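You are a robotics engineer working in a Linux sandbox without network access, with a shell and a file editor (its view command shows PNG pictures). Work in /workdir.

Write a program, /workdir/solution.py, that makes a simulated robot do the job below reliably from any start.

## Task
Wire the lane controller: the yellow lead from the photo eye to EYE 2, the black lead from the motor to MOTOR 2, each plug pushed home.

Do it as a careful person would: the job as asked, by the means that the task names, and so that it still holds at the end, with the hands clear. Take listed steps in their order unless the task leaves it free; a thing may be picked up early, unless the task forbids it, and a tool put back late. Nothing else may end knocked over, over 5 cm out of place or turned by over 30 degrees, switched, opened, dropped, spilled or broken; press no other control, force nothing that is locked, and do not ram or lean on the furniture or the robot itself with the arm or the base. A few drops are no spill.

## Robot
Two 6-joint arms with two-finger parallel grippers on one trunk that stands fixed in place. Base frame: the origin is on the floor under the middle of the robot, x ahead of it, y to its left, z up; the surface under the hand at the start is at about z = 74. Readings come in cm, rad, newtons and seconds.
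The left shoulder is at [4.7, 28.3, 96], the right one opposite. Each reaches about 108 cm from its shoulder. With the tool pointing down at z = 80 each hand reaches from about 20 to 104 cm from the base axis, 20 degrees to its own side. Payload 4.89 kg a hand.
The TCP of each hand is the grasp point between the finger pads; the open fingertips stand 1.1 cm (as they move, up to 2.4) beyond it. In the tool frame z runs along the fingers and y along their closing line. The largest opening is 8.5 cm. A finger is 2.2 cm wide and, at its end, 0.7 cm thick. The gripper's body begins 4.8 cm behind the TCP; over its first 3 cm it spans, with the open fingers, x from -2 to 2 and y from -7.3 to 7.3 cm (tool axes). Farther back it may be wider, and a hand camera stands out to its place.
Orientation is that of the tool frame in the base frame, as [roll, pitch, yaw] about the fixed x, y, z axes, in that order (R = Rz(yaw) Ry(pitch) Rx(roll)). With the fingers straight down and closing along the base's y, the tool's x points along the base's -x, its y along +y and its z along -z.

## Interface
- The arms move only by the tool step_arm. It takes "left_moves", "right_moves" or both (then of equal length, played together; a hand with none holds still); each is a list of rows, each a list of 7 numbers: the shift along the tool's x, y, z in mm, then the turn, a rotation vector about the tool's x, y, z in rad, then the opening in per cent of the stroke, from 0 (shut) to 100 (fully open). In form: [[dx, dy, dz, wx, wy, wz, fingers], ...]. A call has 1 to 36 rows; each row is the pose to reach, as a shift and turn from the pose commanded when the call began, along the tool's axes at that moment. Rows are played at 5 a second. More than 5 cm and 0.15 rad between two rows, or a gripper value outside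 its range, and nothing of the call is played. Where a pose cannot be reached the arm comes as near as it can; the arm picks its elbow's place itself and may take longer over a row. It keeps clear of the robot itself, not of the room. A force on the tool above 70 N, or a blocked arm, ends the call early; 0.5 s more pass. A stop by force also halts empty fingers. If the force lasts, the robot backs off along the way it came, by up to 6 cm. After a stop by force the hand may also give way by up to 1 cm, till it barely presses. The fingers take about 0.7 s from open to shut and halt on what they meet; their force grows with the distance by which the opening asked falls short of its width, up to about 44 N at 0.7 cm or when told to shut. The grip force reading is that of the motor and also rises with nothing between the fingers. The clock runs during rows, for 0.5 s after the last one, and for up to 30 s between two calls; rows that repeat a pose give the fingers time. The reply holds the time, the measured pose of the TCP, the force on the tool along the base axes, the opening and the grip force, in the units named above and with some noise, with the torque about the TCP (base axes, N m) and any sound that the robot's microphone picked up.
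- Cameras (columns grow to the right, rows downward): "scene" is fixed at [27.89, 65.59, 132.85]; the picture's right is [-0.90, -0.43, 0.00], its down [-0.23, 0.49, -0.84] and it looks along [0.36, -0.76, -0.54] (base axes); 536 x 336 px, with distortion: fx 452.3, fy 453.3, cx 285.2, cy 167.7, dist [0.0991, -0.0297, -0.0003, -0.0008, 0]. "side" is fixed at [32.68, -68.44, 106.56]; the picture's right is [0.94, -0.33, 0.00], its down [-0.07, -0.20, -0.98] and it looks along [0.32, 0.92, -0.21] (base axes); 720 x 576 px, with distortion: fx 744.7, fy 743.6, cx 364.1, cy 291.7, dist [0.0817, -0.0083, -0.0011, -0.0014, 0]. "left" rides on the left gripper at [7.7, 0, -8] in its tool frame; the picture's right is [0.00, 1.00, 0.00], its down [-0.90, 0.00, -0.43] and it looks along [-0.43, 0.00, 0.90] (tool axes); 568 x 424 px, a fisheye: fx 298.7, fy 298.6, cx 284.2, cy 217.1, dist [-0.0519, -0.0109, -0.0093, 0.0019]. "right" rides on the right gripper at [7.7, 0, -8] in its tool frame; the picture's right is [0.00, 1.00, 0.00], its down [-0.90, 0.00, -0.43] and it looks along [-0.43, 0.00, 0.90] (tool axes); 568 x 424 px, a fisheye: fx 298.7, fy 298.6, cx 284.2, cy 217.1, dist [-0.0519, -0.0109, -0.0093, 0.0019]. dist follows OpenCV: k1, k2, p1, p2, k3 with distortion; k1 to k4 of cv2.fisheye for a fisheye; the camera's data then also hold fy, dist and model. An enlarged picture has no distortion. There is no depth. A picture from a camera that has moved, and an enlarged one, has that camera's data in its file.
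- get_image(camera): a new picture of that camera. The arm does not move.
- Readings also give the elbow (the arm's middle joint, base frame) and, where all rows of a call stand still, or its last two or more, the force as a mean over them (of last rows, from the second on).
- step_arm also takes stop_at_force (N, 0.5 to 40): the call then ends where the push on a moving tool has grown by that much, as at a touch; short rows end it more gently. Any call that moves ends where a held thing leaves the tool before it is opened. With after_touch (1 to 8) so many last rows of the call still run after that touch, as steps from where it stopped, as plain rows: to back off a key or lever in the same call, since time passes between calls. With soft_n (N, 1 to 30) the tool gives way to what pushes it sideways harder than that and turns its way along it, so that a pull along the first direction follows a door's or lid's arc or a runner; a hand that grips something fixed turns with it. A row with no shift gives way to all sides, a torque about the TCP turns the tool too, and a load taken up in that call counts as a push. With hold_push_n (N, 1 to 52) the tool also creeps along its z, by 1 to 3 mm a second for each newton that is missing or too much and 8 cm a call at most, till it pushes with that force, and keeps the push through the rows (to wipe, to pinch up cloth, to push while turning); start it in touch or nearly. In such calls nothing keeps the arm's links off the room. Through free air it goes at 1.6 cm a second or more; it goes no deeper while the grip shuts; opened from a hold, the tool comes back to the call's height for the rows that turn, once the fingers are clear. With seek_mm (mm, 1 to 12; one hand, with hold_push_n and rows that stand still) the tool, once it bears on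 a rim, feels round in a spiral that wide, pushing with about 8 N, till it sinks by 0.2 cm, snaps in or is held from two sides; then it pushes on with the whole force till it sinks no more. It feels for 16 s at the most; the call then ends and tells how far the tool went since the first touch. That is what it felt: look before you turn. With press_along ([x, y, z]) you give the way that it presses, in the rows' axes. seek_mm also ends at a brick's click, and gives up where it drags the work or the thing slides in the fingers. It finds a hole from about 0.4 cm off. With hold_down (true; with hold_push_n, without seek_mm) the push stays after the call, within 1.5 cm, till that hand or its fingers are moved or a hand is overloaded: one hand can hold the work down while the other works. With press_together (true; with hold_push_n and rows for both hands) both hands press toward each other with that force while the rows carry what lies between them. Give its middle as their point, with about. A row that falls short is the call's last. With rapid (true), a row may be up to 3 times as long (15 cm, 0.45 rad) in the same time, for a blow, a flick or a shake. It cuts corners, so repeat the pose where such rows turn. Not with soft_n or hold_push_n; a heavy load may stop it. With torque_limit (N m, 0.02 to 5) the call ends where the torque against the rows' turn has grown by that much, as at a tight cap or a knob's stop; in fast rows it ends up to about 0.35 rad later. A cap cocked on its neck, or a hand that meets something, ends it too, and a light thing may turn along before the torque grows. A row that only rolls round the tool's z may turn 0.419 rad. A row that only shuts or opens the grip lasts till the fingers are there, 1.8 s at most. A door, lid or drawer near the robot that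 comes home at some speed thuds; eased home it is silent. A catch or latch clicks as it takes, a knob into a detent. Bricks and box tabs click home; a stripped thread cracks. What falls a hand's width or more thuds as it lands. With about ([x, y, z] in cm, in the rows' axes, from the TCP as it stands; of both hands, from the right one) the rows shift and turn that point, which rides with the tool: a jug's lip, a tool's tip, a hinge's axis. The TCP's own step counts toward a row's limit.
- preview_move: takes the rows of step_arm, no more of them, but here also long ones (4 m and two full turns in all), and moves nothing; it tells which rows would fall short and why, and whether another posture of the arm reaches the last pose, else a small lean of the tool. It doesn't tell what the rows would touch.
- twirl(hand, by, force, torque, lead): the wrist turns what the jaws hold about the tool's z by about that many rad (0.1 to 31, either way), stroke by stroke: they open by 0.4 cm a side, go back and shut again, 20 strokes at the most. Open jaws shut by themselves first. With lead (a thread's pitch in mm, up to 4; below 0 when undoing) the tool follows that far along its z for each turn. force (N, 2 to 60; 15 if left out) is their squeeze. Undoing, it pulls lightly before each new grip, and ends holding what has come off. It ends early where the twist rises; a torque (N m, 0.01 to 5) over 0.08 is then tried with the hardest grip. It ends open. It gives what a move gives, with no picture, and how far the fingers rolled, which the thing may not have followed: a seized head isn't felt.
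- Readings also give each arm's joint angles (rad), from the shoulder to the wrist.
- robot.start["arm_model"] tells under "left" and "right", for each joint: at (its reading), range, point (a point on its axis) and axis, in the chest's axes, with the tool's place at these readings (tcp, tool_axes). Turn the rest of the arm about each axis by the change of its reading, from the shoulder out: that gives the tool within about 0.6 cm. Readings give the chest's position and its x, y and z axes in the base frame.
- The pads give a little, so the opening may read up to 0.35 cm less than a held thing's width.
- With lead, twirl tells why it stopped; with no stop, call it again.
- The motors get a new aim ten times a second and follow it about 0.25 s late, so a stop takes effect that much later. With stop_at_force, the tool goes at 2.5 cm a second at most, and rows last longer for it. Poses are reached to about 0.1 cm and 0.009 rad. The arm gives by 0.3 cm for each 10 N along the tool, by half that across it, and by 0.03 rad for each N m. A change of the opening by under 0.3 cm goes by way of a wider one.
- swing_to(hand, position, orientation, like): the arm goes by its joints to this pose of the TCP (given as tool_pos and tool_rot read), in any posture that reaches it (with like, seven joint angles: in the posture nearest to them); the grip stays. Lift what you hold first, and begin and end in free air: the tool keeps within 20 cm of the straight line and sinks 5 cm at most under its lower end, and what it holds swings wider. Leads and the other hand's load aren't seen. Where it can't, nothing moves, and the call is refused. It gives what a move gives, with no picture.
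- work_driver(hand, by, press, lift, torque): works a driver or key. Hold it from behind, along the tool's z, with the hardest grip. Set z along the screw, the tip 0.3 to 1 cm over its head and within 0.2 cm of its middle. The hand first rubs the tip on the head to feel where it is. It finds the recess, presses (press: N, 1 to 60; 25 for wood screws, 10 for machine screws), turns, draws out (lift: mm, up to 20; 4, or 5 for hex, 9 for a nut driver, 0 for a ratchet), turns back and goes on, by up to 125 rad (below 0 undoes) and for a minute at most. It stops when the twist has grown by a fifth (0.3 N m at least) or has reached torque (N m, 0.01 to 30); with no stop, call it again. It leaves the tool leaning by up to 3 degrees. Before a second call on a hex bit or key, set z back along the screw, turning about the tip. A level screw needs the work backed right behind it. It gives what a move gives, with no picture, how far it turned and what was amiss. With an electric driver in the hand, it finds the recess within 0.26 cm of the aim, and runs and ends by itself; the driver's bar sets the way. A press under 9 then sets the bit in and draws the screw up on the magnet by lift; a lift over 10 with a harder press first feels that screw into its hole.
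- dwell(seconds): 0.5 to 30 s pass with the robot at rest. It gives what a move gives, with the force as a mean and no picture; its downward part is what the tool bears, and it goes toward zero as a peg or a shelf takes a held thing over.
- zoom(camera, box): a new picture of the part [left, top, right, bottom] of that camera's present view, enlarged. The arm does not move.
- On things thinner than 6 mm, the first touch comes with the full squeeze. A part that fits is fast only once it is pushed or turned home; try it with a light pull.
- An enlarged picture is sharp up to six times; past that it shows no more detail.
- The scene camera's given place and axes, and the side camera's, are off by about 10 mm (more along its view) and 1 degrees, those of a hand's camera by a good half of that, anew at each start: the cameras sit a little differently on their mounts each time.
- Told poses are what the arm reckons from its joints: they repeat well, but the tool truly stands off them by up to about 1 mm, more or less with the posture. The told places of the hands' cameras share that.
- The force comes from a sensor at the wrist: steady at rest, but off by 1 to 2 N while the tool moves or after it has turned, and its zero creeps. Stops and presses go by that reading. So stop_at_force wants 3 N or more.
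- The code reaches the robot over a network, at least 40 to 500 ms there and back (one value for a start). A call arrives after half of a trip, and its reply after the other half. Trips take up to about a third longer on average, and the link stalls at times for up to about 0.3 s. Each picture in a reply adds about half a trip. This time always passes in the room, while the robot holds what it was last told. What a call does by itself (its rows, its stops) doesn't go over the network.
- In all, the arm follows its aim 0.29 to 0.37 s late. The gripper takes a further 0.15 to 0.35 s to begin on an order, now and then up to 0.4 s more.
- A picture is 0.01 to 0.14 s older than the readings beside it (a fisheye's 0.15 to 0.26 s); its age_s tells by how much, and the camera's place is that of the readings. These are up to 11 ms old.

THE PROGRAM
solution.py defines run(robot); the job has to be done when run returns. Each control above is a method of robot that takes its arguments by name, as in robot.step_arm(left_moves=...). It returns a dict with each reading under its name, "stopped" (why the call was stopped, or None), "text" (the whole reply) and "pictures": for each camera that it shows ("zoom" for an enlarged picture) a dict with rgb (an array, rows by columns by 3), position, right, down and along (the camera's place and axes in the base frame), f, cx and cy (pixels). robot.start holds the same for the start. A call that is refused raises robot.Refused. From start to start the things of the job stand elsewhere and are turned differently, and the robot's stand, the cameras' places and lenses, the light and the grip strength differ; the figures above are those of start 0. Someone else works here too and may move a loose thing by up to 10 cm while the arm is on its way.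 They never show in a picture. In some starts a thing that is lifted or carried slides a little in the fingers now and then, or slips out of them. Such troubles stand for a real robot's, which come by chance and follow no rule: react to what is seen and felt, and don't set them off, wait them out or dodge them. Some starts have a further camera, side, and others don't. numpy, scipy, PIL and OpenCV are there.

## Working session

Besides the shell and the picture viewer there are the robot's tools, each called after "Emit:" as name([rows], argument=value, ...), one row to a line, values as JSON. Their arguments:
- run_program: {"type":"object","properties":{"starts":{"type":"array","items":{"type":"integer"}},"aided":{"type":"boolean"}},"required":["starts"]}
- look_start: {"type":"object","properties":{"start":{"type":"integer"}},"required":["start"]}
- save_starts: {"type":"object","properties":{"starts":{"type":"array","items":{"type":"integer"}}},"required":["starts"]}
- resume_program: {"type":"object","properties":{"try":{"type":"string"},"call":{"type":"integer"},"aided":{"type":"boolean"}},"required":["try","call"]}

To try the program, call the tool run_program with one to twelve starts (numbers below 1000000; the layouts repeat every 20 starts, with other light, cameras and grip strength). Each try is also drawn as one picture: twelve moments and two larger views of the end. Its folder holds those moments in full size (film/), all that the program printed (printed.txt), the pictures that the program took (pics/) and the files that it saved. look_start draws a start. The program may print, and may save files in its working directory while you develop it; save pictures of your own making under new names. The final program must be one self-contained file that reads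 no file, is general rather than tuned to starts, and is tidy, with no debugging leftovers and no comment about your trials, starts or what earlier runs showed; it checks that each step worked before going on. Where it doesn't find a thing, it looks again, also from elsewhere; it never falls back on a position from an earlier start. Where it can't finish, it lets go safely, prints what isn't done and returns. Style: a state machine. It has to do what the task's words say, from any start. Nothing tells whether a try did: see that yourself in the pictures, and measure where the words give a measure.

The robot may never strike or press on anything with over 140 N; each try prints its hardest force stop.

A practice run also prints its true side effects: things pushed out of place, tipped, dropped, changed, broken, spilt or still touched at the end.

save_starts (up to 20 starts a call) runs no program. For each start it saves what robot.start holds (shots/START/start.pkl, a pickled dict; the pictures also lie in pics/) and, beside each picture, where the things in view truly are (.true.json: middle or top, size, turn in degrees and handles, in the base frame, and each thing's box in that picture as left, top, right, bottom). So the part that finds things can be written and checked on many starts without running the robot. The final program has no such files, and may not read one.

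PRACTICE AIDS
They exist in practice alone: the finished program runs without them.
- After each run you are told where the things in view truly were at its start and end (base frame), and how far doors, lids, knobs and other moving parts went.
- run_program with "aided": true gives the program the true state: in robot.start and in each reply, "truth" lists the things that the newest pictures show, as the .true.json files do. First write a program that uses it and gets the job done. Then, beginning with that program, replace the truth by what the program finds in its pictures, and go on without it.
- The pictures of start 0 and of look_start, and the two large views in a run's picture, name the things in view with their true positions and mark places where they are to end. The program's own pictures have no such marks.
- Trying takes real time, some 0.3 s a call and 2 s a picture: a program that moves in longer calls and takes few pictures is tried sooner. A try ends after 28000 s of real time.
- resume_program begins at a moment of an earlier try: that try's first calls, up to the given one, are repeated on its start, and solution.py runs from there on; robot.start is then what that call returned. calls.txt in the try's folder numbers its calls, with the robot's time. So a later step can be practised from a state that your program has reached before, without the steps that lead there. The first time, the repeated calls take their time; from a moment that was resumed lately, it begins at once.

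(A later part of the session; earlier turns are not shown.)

```bash
cd /workdir && wc -l main.py footer.py faults.py && sed -n 1,420p main.py
```

```text
 1181 main.py
   85 footer.py
   43 faults.py
 1309 total
"""Wire the lane controller: yellow lead from the photo eye to EYE 2, black lead from the motor to MOTOR 2.

The left hand plugs in the yellow lead, then the right hand the black one.  Each hand works with its
own camera, whose mount it calibrates on the socket plates.  Lengths are in cm, angles in rad.
"""
import itertools
from dataclasses import dataclass

import cv2
import numpy as np
from scipy import ndimage
from scipy.optimize import least_squares
from scipy.spatial.transform import Rotation

DEG = np.pi / 180
UP = np.array([0.0, 0.0, 1.0])

# The parts.  A plug's frame is in the middle of its body, x toward its tip.  A socket's frame is in
# the middle of its plate, x into the hole, z up.
BENCH_GUESS = 74.0
SOCKET_HEIGHT = 4.0
PLATE_SIZE = 2.4
BODY = np.array([1.5, 0.9, 0.8])
BODY_ROUNDING = 0.3
BOOT_LENGTH, BOOT_RADII = 1.2, (0.54, 0.32)
CABLE_LENGTH, CABLE_RADIUS = 32.0, 0.22
TIP_LENGTH = {"yellow": 1.3, "black": 0.95}
HOLE_SIZE = {"yellow": (1.3, 0.92), "black": (0.6, 0.6)}

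# The gripper and the way it holds a plug.
STROKE = 8.5
FINGER_REACH, FINGER_HALF = 2.38, 1.1
GRIP_TILT = 15 * DEG
BENCH_GAP, FACE_GAP = 0.3, 0.4
ARM_GIVE = 0.03
STAGING_GAP = 7.5
CABLE_OPENING = 2.6


# ---------------------------------------------------------------- geometry

class Pose:
    """A rigid frame; calling it takes points from that frame to its parent."""

    def __init__(self, p=(0.0, 0.0, 0.0), R=np.eye(3)):
        self.p, self.R = np.array(p, float), np.array(R, float)

    def __matmul__(self, other):
        return Pose(self(other.p), self.R @ other.R)

    def __call__(self, points):
        return np.asarray(points, float) @ self.R.T + self.p

    def inv(self):
        return Pose(-self.R.T @ self.p, self.R.T)

    def shifted(self, by):
        return Pose(self.p + by, self.R)

    def twist(self):
        """Shift and rotation vector as six numbers."""
        return np.r_[self.p, Rotation.from_matrix(self.R).as_rotvec()]

    @staticmethod
    def of(twist):
        return Pose(twist[:3], Rotation.from_rotvec(twist[3:]).as_matrix())

    @staticmethod
    def at(p, heading=0.0, pitch=0.0, roll=0.0):
        return Pose(p, Rotation.from_euler("xyz", [roll, pitch, heading]).as_matrix())

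    @property
    def heading(self):
        return np.arctan2(self.R[1, 0], self.R[0, 0])


def tool_at(p, heading, tilt):
    """Tool pose with the fingers down, leaning by tilt toward heading, the camera behind them."""
    return Pose.at(p, heading, -tilt) @ Pose(R=np.diag([-1.0, 1.0, -1.0]))


def grip_for(tilt):
    """Tool pose in the frame of a plug that it holds by the body's sides."""
    ahead = FINGER_REACH * np.sin(tilt) + FINGER_HALF * np.cos(tilt)
    below = FINGER_REACH * np.cos(tilt) + FINGER_HALF * abs(np.sin(tilt))
    return tool_at([BODY[0] - FACE_GAP - ahead, 0, BENCH_GAP - BODY[2] + below], 0, tilt)


def between(a, b, step, turn):
    """Poses on the straight way from a to b, b included."""
    twist = (a.inv() @ b).twist()
    n = int(max(1, np.ceil(np.linalg.norm(twist[:3]) / step), np.ceil(np.linalg.norm(twist[3:]) / turn)))
    return [a @ Pose.of(twist * k / n) for k in range(1, n + 1)]


class Box:
    """A block that reaches from low to high in a frame."""

    def __init__(self, frame, low, high):
        self.frame, self.low, self.high = frame, np.array(low, float), np.array(high, float)

    def points(self, spacing=1.0):
        axes = [np.linspace(a, b, int(np.ceil((b - a) / spacing)) + 1) for a, b in zip(self.low, self.high)]
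        return self.frame(np.stack(np.meshgrid(*axes), -1).reshape(-1, 3))

    def distance(self, points):
        local = self.frame.inv()(points)
        out = np.maximum(self.low - local, local - self.high)
        return np.linalg.norm(np.maximum(out, 0), axis=-1) + np.minimum(out.max(-1), 0)


def finger_boxes(tool, opening):
    """The two fingers and their links."""
    inner = opening / 2
    parts = [(FINGER_HALF, inner, inner + 0.8, 1.4, FINGER_REACH),
             (FINGER_HALF, inner, inner + 1.5, -1.4, 1.4),
             (1.9, max(inner - 1.5, 0.5), min(inner + 3.4, 7.3), -3.2, -1.4),
             (2.0, 0.0, min(inner + 4.6, 7.3), -4.8, -3.2)]
    return [Box(tool, [-x, min(s * a, s * b), z0], [x, max(s * a, s * b), z1])
            for x, a, b, z0, z1 in parts for s in (-1, 1)]


def gripper_points(opening):
    """Points that fill the gripper and its camera, in the tool frame."""
    boxes = finger_boxes(Pose(), opening) + [
        Box(Pose(), [-2.0, -7.3, -7.8], [2.0, 7.3, -4.8]),
        Box(Pose(), [-4.2, -4.6, -16.0], [4.2, 4.6, -7.8]),
        Box(Pose(), [4.0, -2.0, -12.0], [10.0, 2.0, -7.0])]
    return np.vstack([box.points(0.9) for box in boxes])


# ---------------------------------------------------------------- pictures

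def camera_pose(picture):
    axes = np.array([picture["right"], picture["down"], picture["along"]]).T
    return Pose(picture["position"], Rotation.from_matrix(axes).as_matrix())


class View:
    """A picture of a hand's camera, with the pose that the camera had."""

    def __init__(self, picture, pose):
        self.picture, self.pose = picture, pose
        self.rgb = picture["rgb"].astype(np.float32)
        self.focal = np.array([picture["f"], picture.get("fy", picture["f"])])
        self.centre = np.array([picture["cx"], picture["cy"]])
        self.fisheye = np.array(picture["dist"], float) if picture.get("model") == "fisheye" else None

    def project(self, points, pose=None):
        q = (pose or self.pose).inv()(points)
        if self.fisheye is None:
            return q[..., :2] / np.maximum(q[..., 2:], 1e-3) * self.focal + self.centre
        r = np.linalg.norm(q[..., :2], axis=-1, keepdims=True) + 1e-9
        angle = np.minimum(np.arctan2(r, q[..., 2:]), 1.4)
        bent = angle * np.polyval(np.r_[self.fisheye[::-1], 1.0], angle ** 2)
        return q[..., :2] / r * bent * self.focal + self.centre

    def on_level(self, pixel, z):
        """The point at height z that is seen at a pixel, or None."""
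        xy = (np.asarray(pixel, float) - self.centre) / self.focal
        if self.fisheye is not None:
            xy = cv2.fisheye.undistortPoints(xy[None, None], np.eye(3), self.fisheye)[0, 0]
        ray = self.pose.R @ np.r_[xy, 1.0]
        return self.pose.p + ray * (z - self.pose.p[2]) / ray[2] if ray[2] < -0.1 else None

    def sample(self, image, points):
        """The values of an image at a grid of points of the room."""
        pixels = self.project(points).astype(np.float32)
        return cv2.remap(image, pixels[..., 0], pixels[..., 1], cv2.INTER_LINEAR)

    def cover(self, shapes):
        """Mask of the pixels that convex shapes, each given by its points, cover."""
        mask = np.zeros(self.rgb.shape[:2], np.uint8)
        for points in shapes:
            pixels = np.clip(self.project(points), -1e4, 1e4)
            cv2.fillConvexPoly(mask, cv2.convexHull(np.round(pixels).astype(np.int32)), 1)
        return mask


def read_at(image, pixels):
    return ndimage.map_coordinates(image, [pixels[..., 1], pixels[..., 0]], order=1, mode="nearest")


def edge_offsets(image, pixels, normals, reach):
    """How far along each normal the image drops most steeply, and how steeply it drops there."""
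    steps = np.arange(-reach - 4, reach + 5)
    sideways = np.arange(-3, 4, 1.5)[:, None] * normals[:, None, ::-1] * [1, -1]
    grid = pixels[:, None, None] + steps[:, None, None] * normals[:, None, None] + sideways[:, None]
    drop = -ndimage.gaussian_filter1d(read_at(image, grid).mean(2), 1.3, axis=1, order=1)
    best = 4 + np.argmax((drop * np.exp(-0.5 * (steps / reach) ** 2))[:, 4:-4], axis=1)
    rows = np.arange(len(best))
    best += np.argmax([drop[rows, best + k] for k in (-1, 0, 1)], axis=0) - 1
    a, b, c = (drop[rows, best + k] for k in (-1, 0, 1))
    fraction = np.clip(0.5 * (a - c) / np.minimum(a - 2 * b + c, -1e-6), -1, 1)
    return steps[best] + fraction, np.where(b >= np.maximum(a, c), b, 0.0)


# ---------------------------------------------------------------- sockets

@dataclass(eq=False)
class Socket:
    colour: str
    frame: Pose
    name: str = ""
    plugged: bool = False

    def seat(self, gap=0.0):
        """Pose of a plug whose body stands gap short of home."""
        return self.frame @ Pose([-BODY[0] - gap, 0, 0])


def plate_corners(frame, size=PLATE_SIZE):
    return frame(np.array([[0, 1, 1], [0, -1, 1], [0, -1, -1], [0, 1, -1]]) * size / 2)


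def face_grid(frame, across, heights):
    y, z = np.meshgrid(across, heights)
    return frame(np.stack([np.zeros_like(y), y, z], -1))


def find_plates(view, level, heading=0.0):
    """Sockets in a picture: bright square plates with a dark hole, on a dark upright face."""
    red, green, blue = np.moveaxis(cv2.GaussianBlur(view.rgb, (0, 0), 0.5), -1, 0)
    ticks = np.linspace(1.6, -1.6, 33)
    y, z = np.abs(np.meshgrid(ticks, ticks))
    found = []
    for threshold in (60, 80, 105, 135, 170):
        outlines, nesting = cv2.findContours((red > threshold).astype(np.uint8), cv2.RETR_CCOMP, cv2.CHAIN_APPROX_NONE)
        for k, outline in enumerate(outlines):
            shape = cv2.moments(cv2.convexHull(outline))
            if nesting[0, k, 3] >= 0 or shape["m00"] < 25:
                continue
            middle = view.on_level([shape["m10"] / shape["m00"], shape["m01"] / shape["m00"]], level)
            if middle is None:
                continue
            frame = Pose.at(middle, heading)
            expected = cv2.contourArea(view.project(plate_corners(frame)).astype(np.float32))
            if not 0.5 * expected < shape["m00"] < 1.6 * expected:
                continue
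            grid = face_grid(frame, ticks, ticks)
            r, g, b = (view.sample(channel, grid) for channel in (red, green, blue))
            rim = (np.maximum(y, z) > 0.75) & (np.maximum(y, z) < 1.0)
            colour = "yellow" if b[rim].mean() < 0.55 * r[rim].mean() else "black"
            hole = (y < HOLE_SIZE[colour][0] / 2) & (z < HOLE_SIZE[colour][1] / 2)
            model = ndimage.gaussian_filter(((np.maximum(y, z) < PLATE_SIZE / 2) & ~hole).astype(float), 1.2)
            likeness = np.corrcoef(model.ravel(), r.ravel())[0, 1]
            if likeness > 0.75 and r[np.maximum(y, z) < 0.15].mean() < 0.85 * r[rim].mean():
                found.append((likeness, Socket(colour, frame)))
    sockets = []
    for _, socket in sorted(found, key=lambda item: -item[0]):
        if all(np.linalg.norm(socket.frame.p - other.frame.p) > 2.5 for other in sockets):
            sockets.append(socket)
    return sockets


def trace_plate(view, frame):
    """The four corner pixels of the plate seen near frame, or None."""
    red = view.rgb[..., 0]
    corners = view.project(plate_corners(frame))
    for reach in (16, 5):
        sides = []
        for a, b in zip(corners, np.roll(corners, -1, 0)):
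            normal = (b - a)[::-1] * [1, -1] / np.linalg.norm(b - a)
            normal *= np.sign(normal @ (a - corners.mean(0)))
            pixels = a + np.linspace(0.2, 0.8, 30)[:, None] * (b - a)
            offsets, drops = edge_offsets(red, pixels, np.tile(normal, (30, 1)), reach)
            edge = (pixels + offsets[:, None] * normal)[drops > 4].astype(np.float32)
            if len(edge) < 22:
                return None
            dx, dy, x, y = cv2.fitLine(edge, cv2.DIST_HUBER, 0, 1e-3, 1e-3).ravel().astype(float)
            sides.append(np.cross([x, y, 1], [x + dx, y + dy, 1]))
        crossings = np.cross(np.roll(sides, 1, 0), sides)
        corners = crossings[:, :2] / crossings[:, 2:]
    return corners


def read_digit(view, frame):
    """The last sign of the label over a socket: 1, 2 or None."""
    strip = view.sample(view.rgb[..., 0], face_grid(frame, np.arange(3.0, -3.0, -0.02), np.arange(3.0, 1.55, -0.02)))
    if (strip == 0).mean() > 0.02:
        return None
    ink = (strip > (np.percentile(strip, 30) + np.percentile(strip, 97)) / 2).astype(np.uint8)
    _, _, stats, _ = cv2.connectedComponentsWithStats(ink)
    signs = sorted((x, y, w, h) for x, y, w, h, _ in stats[1:] if 30 < h < 56 and 0.4 * h < w < 1.2 * h)
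    if len(signs) < 2:
        return None
    x, y, w, h = signs[-1]
    gap = x - signs[-2][0] - signs[-2][2]
    sign = cv2.resize(ink[y:y + h, x:x + w].astype(np.float32), (10, 20), interpolation=cv2.INTER_AREA)
    if not 0.2 * h < gap < 0.8 * h or sign[18].mean() < 0.7:
        return None
    stem, bow = sign[4:8, 4:6].mean(), sign[4:8, 8:].mean()
    return 1 if stem > bow + 0.4 else 2 if bow > stem + 0.4 else None


def adjust(sightings, sockets):
    """Fit the camera's error of mounting and the sockets' frames to the traced plate corners.

    Returns that error, the frames and the misfit of each sighting in pixels.
    """
    def unpack(x):
        return Pose.of(x[:6]), [Pose.at(s[:3], s[3]) for s in x[7:].reshape(-1, 4)]

    def misfits(x):
        trim, frames = unpack(x)
        return np.array([view.project(plate_corners(frames[sockets.index(socket)], x[6]),
                                      camera_pose(view.picture) @ trim) - corners
                         for socket, view, corners in sightings])

    def residuals(x):
        levels = x[9::4]
        return np.r_[misfits(x).ravel() / 1.0, x[:3] / 0.6, x[3:6] / 0.012, (x[6] - PLATE_SIZE) / 0.05,
                     (levels - levels.mean()) / 0.05]

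    guess = np.concatenate([np.zeros(6), [PLATE_SIZE]] + [np.r_[s.frame.p, s.frame.heading] for s in sockets])
    x = least_squares(residuals, guess, loss="soft_l1", f_scale=2.0, x_scale="jac").x
    return *unpack(x), np.sqrt((misfits(x) ** 2).mean((1, 2)))


# ---------------------------------------------------------------- plugs

def plug_shapes():
    """Body, boot and the start of the cable, as convex sets of points."""
    a, b = np.meshgrid(*[np.linspace(0, np.pi / 2, 6)] * 2)
    octant = np.stack([np.cos(a) * np.cos(b), np.sin(a) * np.cos(b), np.sin(b)], -1).reshape(-1, 3)
    corner = BODY - BODY_ROUNDING + BODY_ROUNDING * octant
    body = np.vstack([corner * signs for signs in itertools.product((-1, 1), repeat=3)])
    around = np.linspace(0, 2 * np.pi, 24, endpoint=False)

    def rings(*places):
        return np.vstack([np.c_[np.full(24, -BODY[0] - back), r * np.cos(around), r * np.sin(around)]
                          for back, r in places])

    return (body, rings((0, BOOT_RADII[0]), (BOOT_LENGTH, BOOT_RADII[1])),
            rings((BOOT_LENGTH, CABLE_RADIUS), (BOOT_LENGTH + 1.0, CABLE_RADIUS)))


PLUG_SHAPES = plug_shapes()


def plug_mask(rgb, colour):
    """Pixels that have the colour of a lead."""
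    red, green, blue = np.moveaxis(cv2.GaussianBlur(rgb, (0, 0), 0.8), -1, 0)
    if colour == "yellow":
        return (red > 0.97 * green) & (blue < 0.55 * red) & (red > 40)
    bench = green[bench_mask(rgb)]
    dark = 0.62 * np.median(bench) if bench.size else 70.0
    return (green < dark) & (green < 1.06 * red + 1) & (blue > 0.55 * red)


def bench_mask(rgb):
    red, green, blue = np.moveaxis(cv2.GaussianBlur(rgb, (0, 0), 0.8), -1, 0)
    return (green > 1.02 * red) & (green > 1.04 * blue) & (green > 45)


def plug_contrast(rgb, colour):
    """An image that drops from the plug to what lies around it."""
    red, green, blue = np.moveaxis(rgb, -1, 0)
    return red - 0.4 * green - 0.6 * blue if colour == "yellow" else 0.6 * red - 1.6 * green


def plug_outline(view, pose, hidden=None, spacing=7):
    """Points of the plug (in its frame) on its outline, their pixels and outward normals."""
    hulls = []
    for shape in PLUG_SHAPES:
        pixels = view.project(pose(shape))
        order = cv2.convexHull(pixels.astype(np.float32), returnPoints=False).ravel()
        order = np.r_[order, order[0]]
        sides = np.diff(pixels[order], axis=0)
        lengths = np.linalg.norm(sides, axis=1) + 1e-9
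        hulls.append((shape[order], pixels[order], sides[:, ::-1] * [1, -1] / lengths[:, None], lengths))
    parts = []
    for k, (points, pixels, normals, lengths) in enumerate(hulls[:2]):
        run = np.r_[0, np.cumsum(lengths)]
        marks = np.arange(0, run[-1] - 1e-6, spacing)
        i = np.searchsorted(run, marks, side="right") - 1
        share = ((marks - run[i]) / lengths[i])[:, None]
        part = np.c_[points[i] + share * (points[i + 1] - points[i]),
                     pixels[i] + share * (pixels[i + 1] - pixels[i]), normals[i]]
        for _, corners, outward, _ in hulls[:k] + hulls[k + 1:]:
            part = part[(part[:, 3:5] @ outward.T - (corners[:-1] * outward).sum(1)).max(1) > 4]
        parts.append(part)
    part = np.vstack(parts)
    part = part[((part[:, 3:5] > 6) & (part[:, 3:5] < np.array(view.rgb.shape[1::-1]) - 7)).all(1)]
    if hidden is not None:
        u, v = np.round(part[:, 3:5] + 4 * part[:, 5:]).astype(int).T
        part = part[hidden[v, u] == 0]
    return part[:, :3], part[:, 3:5], part[:, 5:]


def fit_plug(view, colour, prior, slack, hidden=None):
    """Pull the plug's outline onto the picture's edges.

    slack tells, for each shift and turn, how far the plug is expected to be from the prior pose.
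    Returns the pose and the share of the outline that lies on an edge.
    """
    image = plug_contrast(view.rgb, colour)
    x = np.zeros(6)
    support = 0.0
    for reach in (14, 10, 7, 5, 4, 4):
        pose = prior @ Pose.of(x)
        points, pixels, normals = plug_outline(view, pose, hidden)
        if len(points) < 15:
            return pose, 0.0
        offsets, drops = edge_offsets(image, pixels, normals, reach)
        seen = drops > 1.5
        support = np.mean(seen / (1 + (offsets / 1.5) ** 2))
        slopes = np.array([((view.project((prior @ Pose.of(x + step))(points)) - pixels) * normals).sum(1) / 1e-3
                           for step in np.eye(6) * 1e-3]).T
        slopes -= ((view.project(pose(points)) - pixels) * normals).sum(1)[:, None] / 1e-3
        change = np.zeros(6)
        for _ in range(4):
            weights = 0.2 * seen * np.minimum(drops / 6, 1) / (1 + ((offsets - slopes @ change) / (0.35 * reach)) ** 2) ** 2
            normal = slopes.T @ (slopes * weights[:, None]) + np.diag(1 / slack ** 2)
            change = np.linalg.solve(normal, slopes.T @ (weights * offsets) - x / slack ** 2)
        x = x + change
    return prior @ Pose.of(x), support


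def edge_strength(view, colour):
```

```bash
cd /workdir && sed -n 420,800p main.py
```

```text
def edge_strength(view, colour):
    """A function that tells how well a pose's outline lies on the picture's edges."""
    smooth = cv2.GaussianBlur(plug_contrast(view.rgb, colour), (0, 0), 2.0)

    def strength(pose, hidden=None):
        _, pixels, normals = plug_outline(view, pose, hidden, spacing=10)
        drops = read_at(smooth, pixels - 7 * normals) - read_at(smooth, pixels + 7 * normals)
        return np.tanh(drops / 25).sum() / max(len(drops), 25)

    return strength


LYING_SLACK = np.array([2.0, 2.0, 0.1, 3 * DEG, 2 * DEG, 30 * DEG])
NEAR_SLACK = np.array([0.3, 0.3, 0.15, 3 * DEG, 3 * DEG, 5 * DEG])
GRIPPED_SLACK = np.array([0.25, 0.15, 0.2, 1.5 * DEG, 4 * DEG, 1.5 * DEG])
SLIDING_SLACK = np.array([0.5, 0.02, 0.5, 0.3 * DEG, 8 * DEG, 0.3 * DEG])
SEATED_SLACK = np.array([0.5, 0.06, 0.04, 2 * DEG, 1.5 * DEG, 1.5 * DEG])


def fit_lying(view, colour, guess, slack):
    """Pose and support of a plug on the bench; one that lies on its side is given as if it were upright."""
    upright = fit_plug(view, colour, guess, slack)
    roll = Pose.at([0, 0, BODY[1] - BODY[2]], roll=90 * DEG)
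    on_side, support = fit_plug(view, colour, guess @ roll, slack[[0, 2, 1, 3, 5, 4]])
    return (on_side @ roll.inv(), support) if support > upright[1] + 0.15 else upright


def locate_plug(view, colour, spot, bench):
    """Pose of the plug that lies on the bench near spot in an enlarged picture, and its support."""
    shrink = 4
    mask = cv2.resize(plug_mask(view.rgb, colour).astype(np.float32), None, fx=1 / shrink, fy=1 / shrink,
                      interpolation=cv2.INTER_AREA)
    middle = np.r_[spot[:2], bench + BODY[2]]
    anchor = view.project(middle)
    half = int(np.abs(view.project(middle + np.eye(3)[:2] * 4.5) - anchor).max() / shrink)
    padded = cv2.copyMakeBorder(mask, half, half, half, half, cv2.BORDER_CONSTANT, value=0)
    rows, columns = np.indices(mask.shape)
    far = np.hypot(columns - anchor[0] / shrink, rows - anchor[1] / shrink) > 0.4 * half
    guesses = []
    for heading in np.arange(-180, 180, 7.5) * DEG:
        template = np.zeros((2 * half + 1,) * 2, np.uint8)
        for shape in PLUG_SHAPES:
            pixels = (view.project(Pose.at(middle, heading)(shape)) - anchor) / shrink + half
            cv2.fillConvexPoly(template, cv2.convexHull(np.round(pixels).astype(np.int32)), 1)
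        ring = cv2.dilate(template, cv2.getStructuringElement(cv2.MORPH_ELLIPSE, (half // 4 * 2 + 1,) * 2)) - template
        weights = ((template - 0.7 * ring) / template.sum()).astype(np.float32)
        scores = np.where(far, -1, cv2.matchTemplate(padded, weights, cv2.TM_CCORR))
        row, column = np.unravel_index(np.argmax(scores), scores.shape)
        place = view.on_level((np.array([column, row]) + 0.5) * shrink - 0.5, middle[2])
        guesses.append((scores[row, column], Pose.at(place, heading)))
    score, guess = max(guesses, key=lambda item: item[0])
    return fit_lying(view, colour, guess, LYING_SLACK) if score > 0.35 else (guess, 0.0)


def pad_mask(view, tool, plug):
    """The pixels of the fingers that hold a plug, and a little of its sides."""
    centred = tool @ Pose([0, tool.inv()(plug.p)[1], 0])
    return view.cover([box.points(3.0) for box in finger_boxes(centred, 2 * BODY[1] - 0.3)[:4]])


def locate_gripped(view, colour, tool, expected):
    """Pose of a plug on which the fingers have just closed, and its support."""
    strength = edge_strength(view, colour)
    start = max((expected @ Pose([x, y, 0]) for x in np.arange(-0.4, 0.41, 0.1) for y in np.arange(-0.4, 0.41, 0.08)),
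                key=lambda pose: strength(pose, pad_mask(view, tool, pose)))
    return fit_plug(view, colour, start, GRIPPED_SLACK, pad_mask(view, tool, start))


def locate_held(view, colour, tool, expected):
    """Pose of a held plug, which may have slid or pivoted between the pads, and its support."""
    strength, pads = edge_strength(view, colour), pad_mask(view, tool, expected)
    sight = expected.R.T @ (expected.p - view.pose.p) * [1, 0, 1]
    sight /= np.linalg.norm(sight)
    across = np.cross(sight, [0, 1, 0])
    starts = [expected]
    for pitch in np.arange(-30, 21, 10) * DEG:
        starts.append(max((expected @ Pose.at(shift * across + depth * sight, pitch=pitch)
                           for shift in np.arange(-1.2, 1.21, 0.1) for depth in (-0.6, 0, 0.6)),
                          key=lambda pose: strength(pose, pads)))
    fits = [fit_plug(view, colour, fit_plug(view, colour, start, SLIDING_SLACK, pads)[0], SLIDING_SLACK, pads)
            for start in starts]

    def merit(fit):
        change = (expected.inv() @ fit[0]).twist()
        return fit[1] - 0.05 * np.linalg.norm(change[:3]) - 0.3 * abs(change[4])

    return max(fits, key=merit)


# ---------------------------------------------------------------- leads on the bench

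TRACE_STEP = 0.5


@dataclass
class LeadEnd:
    """A loose end: points of the cable from there on, and the plug's pose if it was made out."""
    cable: np.ndarray
    plug: Pose = None


class Overview:
    """A wide picture of the bench, with the pixels that show the leads."""

    def __init__(self, view, bench, in_the_way):
        self.view, self.bench = view, bench
        inside = cv2.erode((view.rgb.max(-1) > 6).astype(np.uint8), np.ones((5, 5)), borderValue=0)
        hidden = cv2.dilate(view.cover([box.points(3.0) for box in in_the_way]), np.ones((5, 5)))
        self.usable = (inside > 0) & (hidden == 0)
        self.leads = {colour: plug_mask(view.rgb, colour) & self.usable for colour in TIP_LENGTH}
        green = cv2.GaussianBlur(view.picture["rgb"][..., 1], (0, 0), 0.6)
        self.leads["black"] |= (green < 0.68 * cv2.medianBlur(green, 15)) & self.usable & ~self.leads["yellow"]
        self.any_lead = self.leads["yellow"] | self.leads["black"]

    def spots(self, colour, frame):
        """Places before a frame where a lead's colour is too broad for its cable."""
        cell = 0.1
        x, y = np.meshgrid(np.arange(-45, 14, cell), np.arange(-36, 36, cell))
        grid = Pose(np.r_[frame.p[:2], self.bench + BODY[2]], frame.R)(np.stack([x, y, 0 * x], -1))
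        lead = self.view.sample(self.leads[colour].astype(np.float32), grid) > 0.5
        green = cv2.blur(self.view.sample(bench_mask(self.view.rgb).astype(np.float32), grid), (70, 70))
        depth = cv2.distanceTransform(lead.astype(np.uint8), cv2.DIST_L2, 5) * cell
        labels, _ = ndimage.label(depth > 0.55)
        spots = []
        for k, part in enumerate(ndimage.find_objects(labels), 1):
            core = labels[part] == k
            if depth[part][core].max() < 2.2 and core.sum() * cell ** 2 < 14 and green[part][core].mean() > 0.25:
                spots.append((core.sum(), grid[part][core].mean(0)))
        return [spot for _, spot in sorted(spots, key=lambda item: -item[0])]

    def trace(self, colour, plug):
        """Points of the cable from a plug's boot on, as far as it can be followed, also under other things."""
        evidence = np.where(self.leads[colour], 0.65, np.where(self.usable & ~self.any_lead, -0.35, -0.08))
        evidence = cv2.GaussianBlur(evidence, (0, 0), 0.8)
        neck, start = (self.view.on_level(self.view.project(plug([-BODY[0] - back, 0, 0])), self.bench + CABLE_RADIUS)
                       for back in (0, BOOT_LENGTH))
        if neck is None or start is None:
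            return plug.p[None]
        ways, headings, scores = start[None, None], np.arctan2(*(start - neck)[1::-1])[None], np.zeros(1)
        best_score, best = 0.0, ways[0]
        for _ in range(int((CABLE_LENGTH + 2 * BODY[0]) / TRACE_STEP)):
            parents, turns = (a.ravel() for a in np.meshgrid(np.arange(len(ways)), np.linspace(-0.3, 0.3, 9)))
            turned = headings[parents] + turns
            ahead = ways[parents, -1] + TRACE_STEP * np.c_[np.cos(turned), np.sin(turned), 0 * turned]
            gained = scores[parents] + read_at(evidence, self.view.project(ahead)) - 1.5 * turns ** 2
            order = np.argsort(-gained)
            _, first = np.unique(np.round(np.c_[ahead[order, :2], turned[order]] / 0.15), axis=0, return_index=True)
            keep = order[np.sort(first)[:150]]
            ways = np.concatenate([ways[parents[keep]], ahead[keep, None]], 1)
            headings, scores = turned[keep], gained[keep]
            if scores[0] < best_score - 2.2:
                break
            if scores[0] > best_score:
                best_score, best = scores[0], ways[0]
        return best

    def cluttered(self, tool, inner, opening, own=None):
        """Does a lead lie where the fingers of a tool come down and close, other than the plug own?"""
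        mask = self.any_lead
        if own is not None:
            shape = Box(own, -BODY - [BOOT_LENGTH, 0.15, 0.1], BODY + [1.4, 0.15, 0.1]).points(3.0)
            mask = mask & (cv2.dilate(self.view.cover([shape]), np.ones((3, 3))) == 0)
        across = np.arange(inner, opening / 2 + 0.9, 0.1)
        x, y = np.meshgrid(np.arange(-FINGER_HALF, FINGER_HALF, 0.1), np.r_[across, -across])
        grid = tool(np.stack([x, y, np.full_like(x, FINGER_REACH)], -1))
        return self.view.sample(mask.astype(np.float32), grid).sum() * 0.01 > 0.3

    def crosses(self, colour, points):
        """For each of some points on the bench, whether a lead of that colour lies on it."""
        mask = cv2.dilate(self.leads[colour].astype(np.float32), np.ones((5, 5)))
        return self.view.sample(mask, points[None])[0] > 0.5


# ---------------------------------------------------------------- a hand

class Hand:
    """One arm with its gripper and camera."""

    def __init__(self, robot, side):
        self.robot, self.side = robot, side
        self.sign = 1 if side == "left" else -1
        self.reply = robot.start
        self.aim = self.pose()
        self.opening = STROKE
        picture = robot.start["pictures"][side]
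        self.lens = View(picture, camera_pose(picture))
        self.mount = self.aim.inv() @ self.lens.pose
        self.trim = Pose()

    def reading(self, name):
        return np.array(self.reply[f"{self.side}_{name}"], float)

    def pose(self):
        return Pose(self.reading("tool_pos"), Rotation.from_euler("xyz", self.reading("tool_rot")).as_matrix())

    def heard(self, sound):
        return any(line.startswith("heard") and sound in line for line in self.reply["text"].splitlines())

    def play(self, poses, **options):
        """One call through these poses; tells whether it ran to its end."""
        rows = []
        for pose in poses:
            twist = (self.aim.inv() @ pose).twist()
            rows.append([float(v) for v in (*twist[:3] * 10, *twist[3:], 100 * self.opening / STROKE)])
        self.reply = self.robot.step_arm(**{f"{self.side}_moves": rows}, **options)
        self.aim = self.pose() if self.reply["stopped"] else poses[-1]
        return not self.reply["stopped"]

    def move(self, *stations, step=3.5, turn=0.12, **options):
        """Go through the stations in free air; tells whether the last was reached."""
        poses = []
        for station in stations:
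            poses += between(poses[-1] if poses else self.aim, station, step, turn)
        poses += poses[-1:]
        for k in range(0, len(poses), 36):
            if not self.play(poses[k:k + 36], **options):
                return False
        miss = (self.aim.inv() @ self.pose()).twist()
        if np.linalg.norm(miss[:3]) > 0.3 or np.linalg.norm(miss[3:]) > 0.03:
            self.aim = self.pose()
            return False
        return True

    def set_fingers(self, opening):
        self.opening = opening
        self.play([self.aim] * 6)

    def look(self):
        picture = self.robot.get_image(camera=self.side)["pictures"][self.side]
        return View(picture, camera_pose(picture) @ self.trim)

    def zoom(self, point, radius):
        """An enlarged picture of what lies within radius of a point."""
        camera = self.pose() @ self.mount @ self.trim
        size = np.array(self.lens.rgb.shape[1::-1])
        half = int(np.clip(self.lens.focal[0] * radius / np.linalg.norm(point - camera.p), 47, 150))
        u, v = np.clip(self.lens.project(point, camera), half, size - half).astype(int).tolist()
        picture = self.robot.zoom(camera=self.side, box=[u - half, v - half, u + half, v + half])["pictures"]["zoom"]
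        return View(picture, camera_pose(picture) @ self.trim)

    def facing(self, point, heading, tilt, distance):
        """Tool pose from which the camera looks at a point."""
        camera = tool_at([0, 0, 0], heading, tilt) @ self.mount
        return tool_at(point - distance * camera.R[:, 2] - camera.p, heading, tilt)


# ---------------------------------------------------------------- the job

class GiveUp(Exception):
    """The step in hand cannot be done."""


class Wiring:
    """The state machine: each state is a method that returns the next one."""

    NAMES = {"yellow": ("the photo eye", "EYE"), "black": ("the motor", "MOTOR")}
    MAX_ROUNDS = 12

    def __init__(self, robot):
        self.robot = robot
        self.hands = {"yellow": Hand(robot, "left"), "black": Hand(robot, "right")}
        self.bench = BENCH_GUESS
        self.device, self.ports = {}, {}
        self.targets, self.abandoned, self.rounds = {}, [], {}
        self.colour, self.socket = "yellow", None
        self.overview, self.plug, self.haul = None, None, None
        self.held = None
        self.misses = 0
        self.unchecked, self.pushed_again = set(), set()

    @property
    def hand(self):
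        return self.hands[self.colour]

    def run(self):
        state = self.survey
        while state:
            try:
                state = state()
            except (GiveUp, self.robot.Refused) as reason:
                print(f"gave up in {state.__name__}: {reason}")
                state = self.recover if self.socket and self.socket not in self.abandoned else self.finish

    # ---- the room

    def housings(self):
        """Boxes round the photo eye, the controller and the motor."""
        eye, motor = self.device["yellow"].frame, self.device["black"].frame
        face = self.ports[self.colour][0].frame
        across = [face.inv()(port.frame.p)[1] for pair in self.ports.values() for port in pair]
        foot = -SOCKET_HEIGHT
        return [Box(eye, [0, -1.8, foot], [5.2, 1.8, 7.3]),
                Box(face, [0, min(across) - 3.4, foot], [9.0, max(across) + 3.7, 3.7]),
                Box(motor, [0, -3.6, foot], [7.2, 3.6, 4.2]), Box(motor, [2.8, -0.7, 4.0], [4.3, 0.7, 6.8]),
                Box(motor, [0.2, -14.5, foot], [7.0, -3.6, 3.4])]

    def seated_plugs(self):
        return [Box(socket.frame, [-4.4, -1.0, -0.9], [0, 1.0, 0.9])
                for pair in self.targets.values() for socket in pair if socket.plugged]

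    def clearance(self, tools, points):
        """Least distance from points that ride with the tool to anything that stands on the bench."""
        boxes = self.housings() + self.seated_plugs()
        return min(box.distance(tool(points)).min() for tool in tools for box in boxes)

    def travel(self, goal):
        """Take the empty hand to a pose, over the housings if they are in the straight way."""
        hand = self.hand
        points = gripper_points(STROKE)
        way = between(hand.aim, goal, 2.0, 0.15)
        ends = self.clearance([hand.aim, goal], points)
        if self.clearance(way, points) >= min(1.5, ends - 0.05):
            return hand.move(goal)
        high = self.bench + 17
        return hand.move(hand.aim.shifted(UP * max(0, high - hand.aim.p[2])),
                         goal.shifted(UP * max(0, high - goal.p[2])), goal)

    def park(self, hand):
        """Raise a hand and take it aside."""
        rest = tool_at([50, 38 * hand.sign, self.bench + 28], 0, 0)
        if np.linalg.norm(hand.aim.p - rest.p) > 1:
            hand.move(hand.aim.shifted(UP * max(0, self.bench + 18 - hand.aim.p[2])), rest)

    def use(self, colour):
        self.colour = colour
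        for other in self.hands.values():
            if other is not self.hand:
                self.park(other)

    # ---- states: getting to know the sockets

    def survey(self):
        """Find, for each lead, the lone socket of its device and the pair on the controller."""
        for colour in ("black", "yellow"):
            self.use(colour)
            hand = self.hand
            for x, y, height, tilt in [(58, 14, 21, 25), (68, 14, 19, 25), (48, 14, 19, 25), (62, 26, 19, 25),
                                       (62, 2, 19, 25), (76, 12, 19, 20), (42, 16, 22, 10), (55, -12, 21, 25)]:
                hand.move(tool_at([x, y * hand.sign, self.bench + height], 0, tilt * DEG))
                seen = [s for s in find_plates(hand.look(), self.bench + SOCKET_HEIGHT) if s.colour == colour]
                if self.sort_out(seen):
                    break
            else:
                raise GiveUp(f"the sockets for the {colour} lead were not found")
        return self.choose

    def sort_out(self, seen):
        """Take three plates in a row, two of them close together, for this lead's sockets."""
        for a, b in itertools.combinations(seen, 2):
            row = b.frame.p - a.frame.p
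            row *= np.sign(row[1])
            if not 3.5 < np.linalg.norm(row) < 8.5 or abs(row[0]) > 0.8 * row[1]:
                continue
            lone = [s for s in seen if 8.5 < min(np.linalg.norm(s.frame.p - t.frame.p) for t in (a, b)) < 35]
            if len(lone) == 1:
                span = lone[0].frame.p - (a.frame.p + b.frame.p) / 2
                for socket in (a, b, lone[0]):
                    socket.frame = Pose.at(socket.frame.p, -np.arctan(span[0] / span[1]))
                self.device[self.colour], self.ports[self.colour] = lone[0], [a, b]
                return True
        return False

    def sight(self, socket):
        """Trace a socket's plate from where the hand stands, and read its label."""
        view = self.hand.zoom(socket.frame.p + UP * 0.8, 3.8)
        near = [s for s in find_plates(view, socket.frame.p[2], socket.frame.heading)
                if s.colour == socket.colour and np.linalg.norm(s.frame.p - socket.frame.p) < 2.5]
        corners = trace_plate(view, near[0].frame) if near else None
        return [] if corners is None else [(socket, view, corners)]

    def measure(self):
        """See this lead's sockets from several sides, calibrate the camera and read the labels."""
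        hand, device, ports = self.hand, self.device[self.colour], self.ports[self.colour]
        sockets, sightings = ports + [device], []
        for farther in (0, 2, 4):
            for group, heading, tilt, distance, aside in [
                    (ports, 0, 32, 20, 0), (ports, -40, 10, 24, 0), (ports, 40, 10, 24, 0),
                    (sockets, 0, 32, 23, 3), ([device], 0, 32, 23, 10), ([device], -30, 22, 24, 0)]:
                middle = Pose(np.mean([s.frame.p for s in group], axis=0), device.frame.R)
                heading = middle.heading + (heading * hand.sign + 3 * farther) * DEG
                self.travel(hand.facing(middle([0, aside * hand.sign, 0]), heading, tilt * DEG, distance + farther))
```

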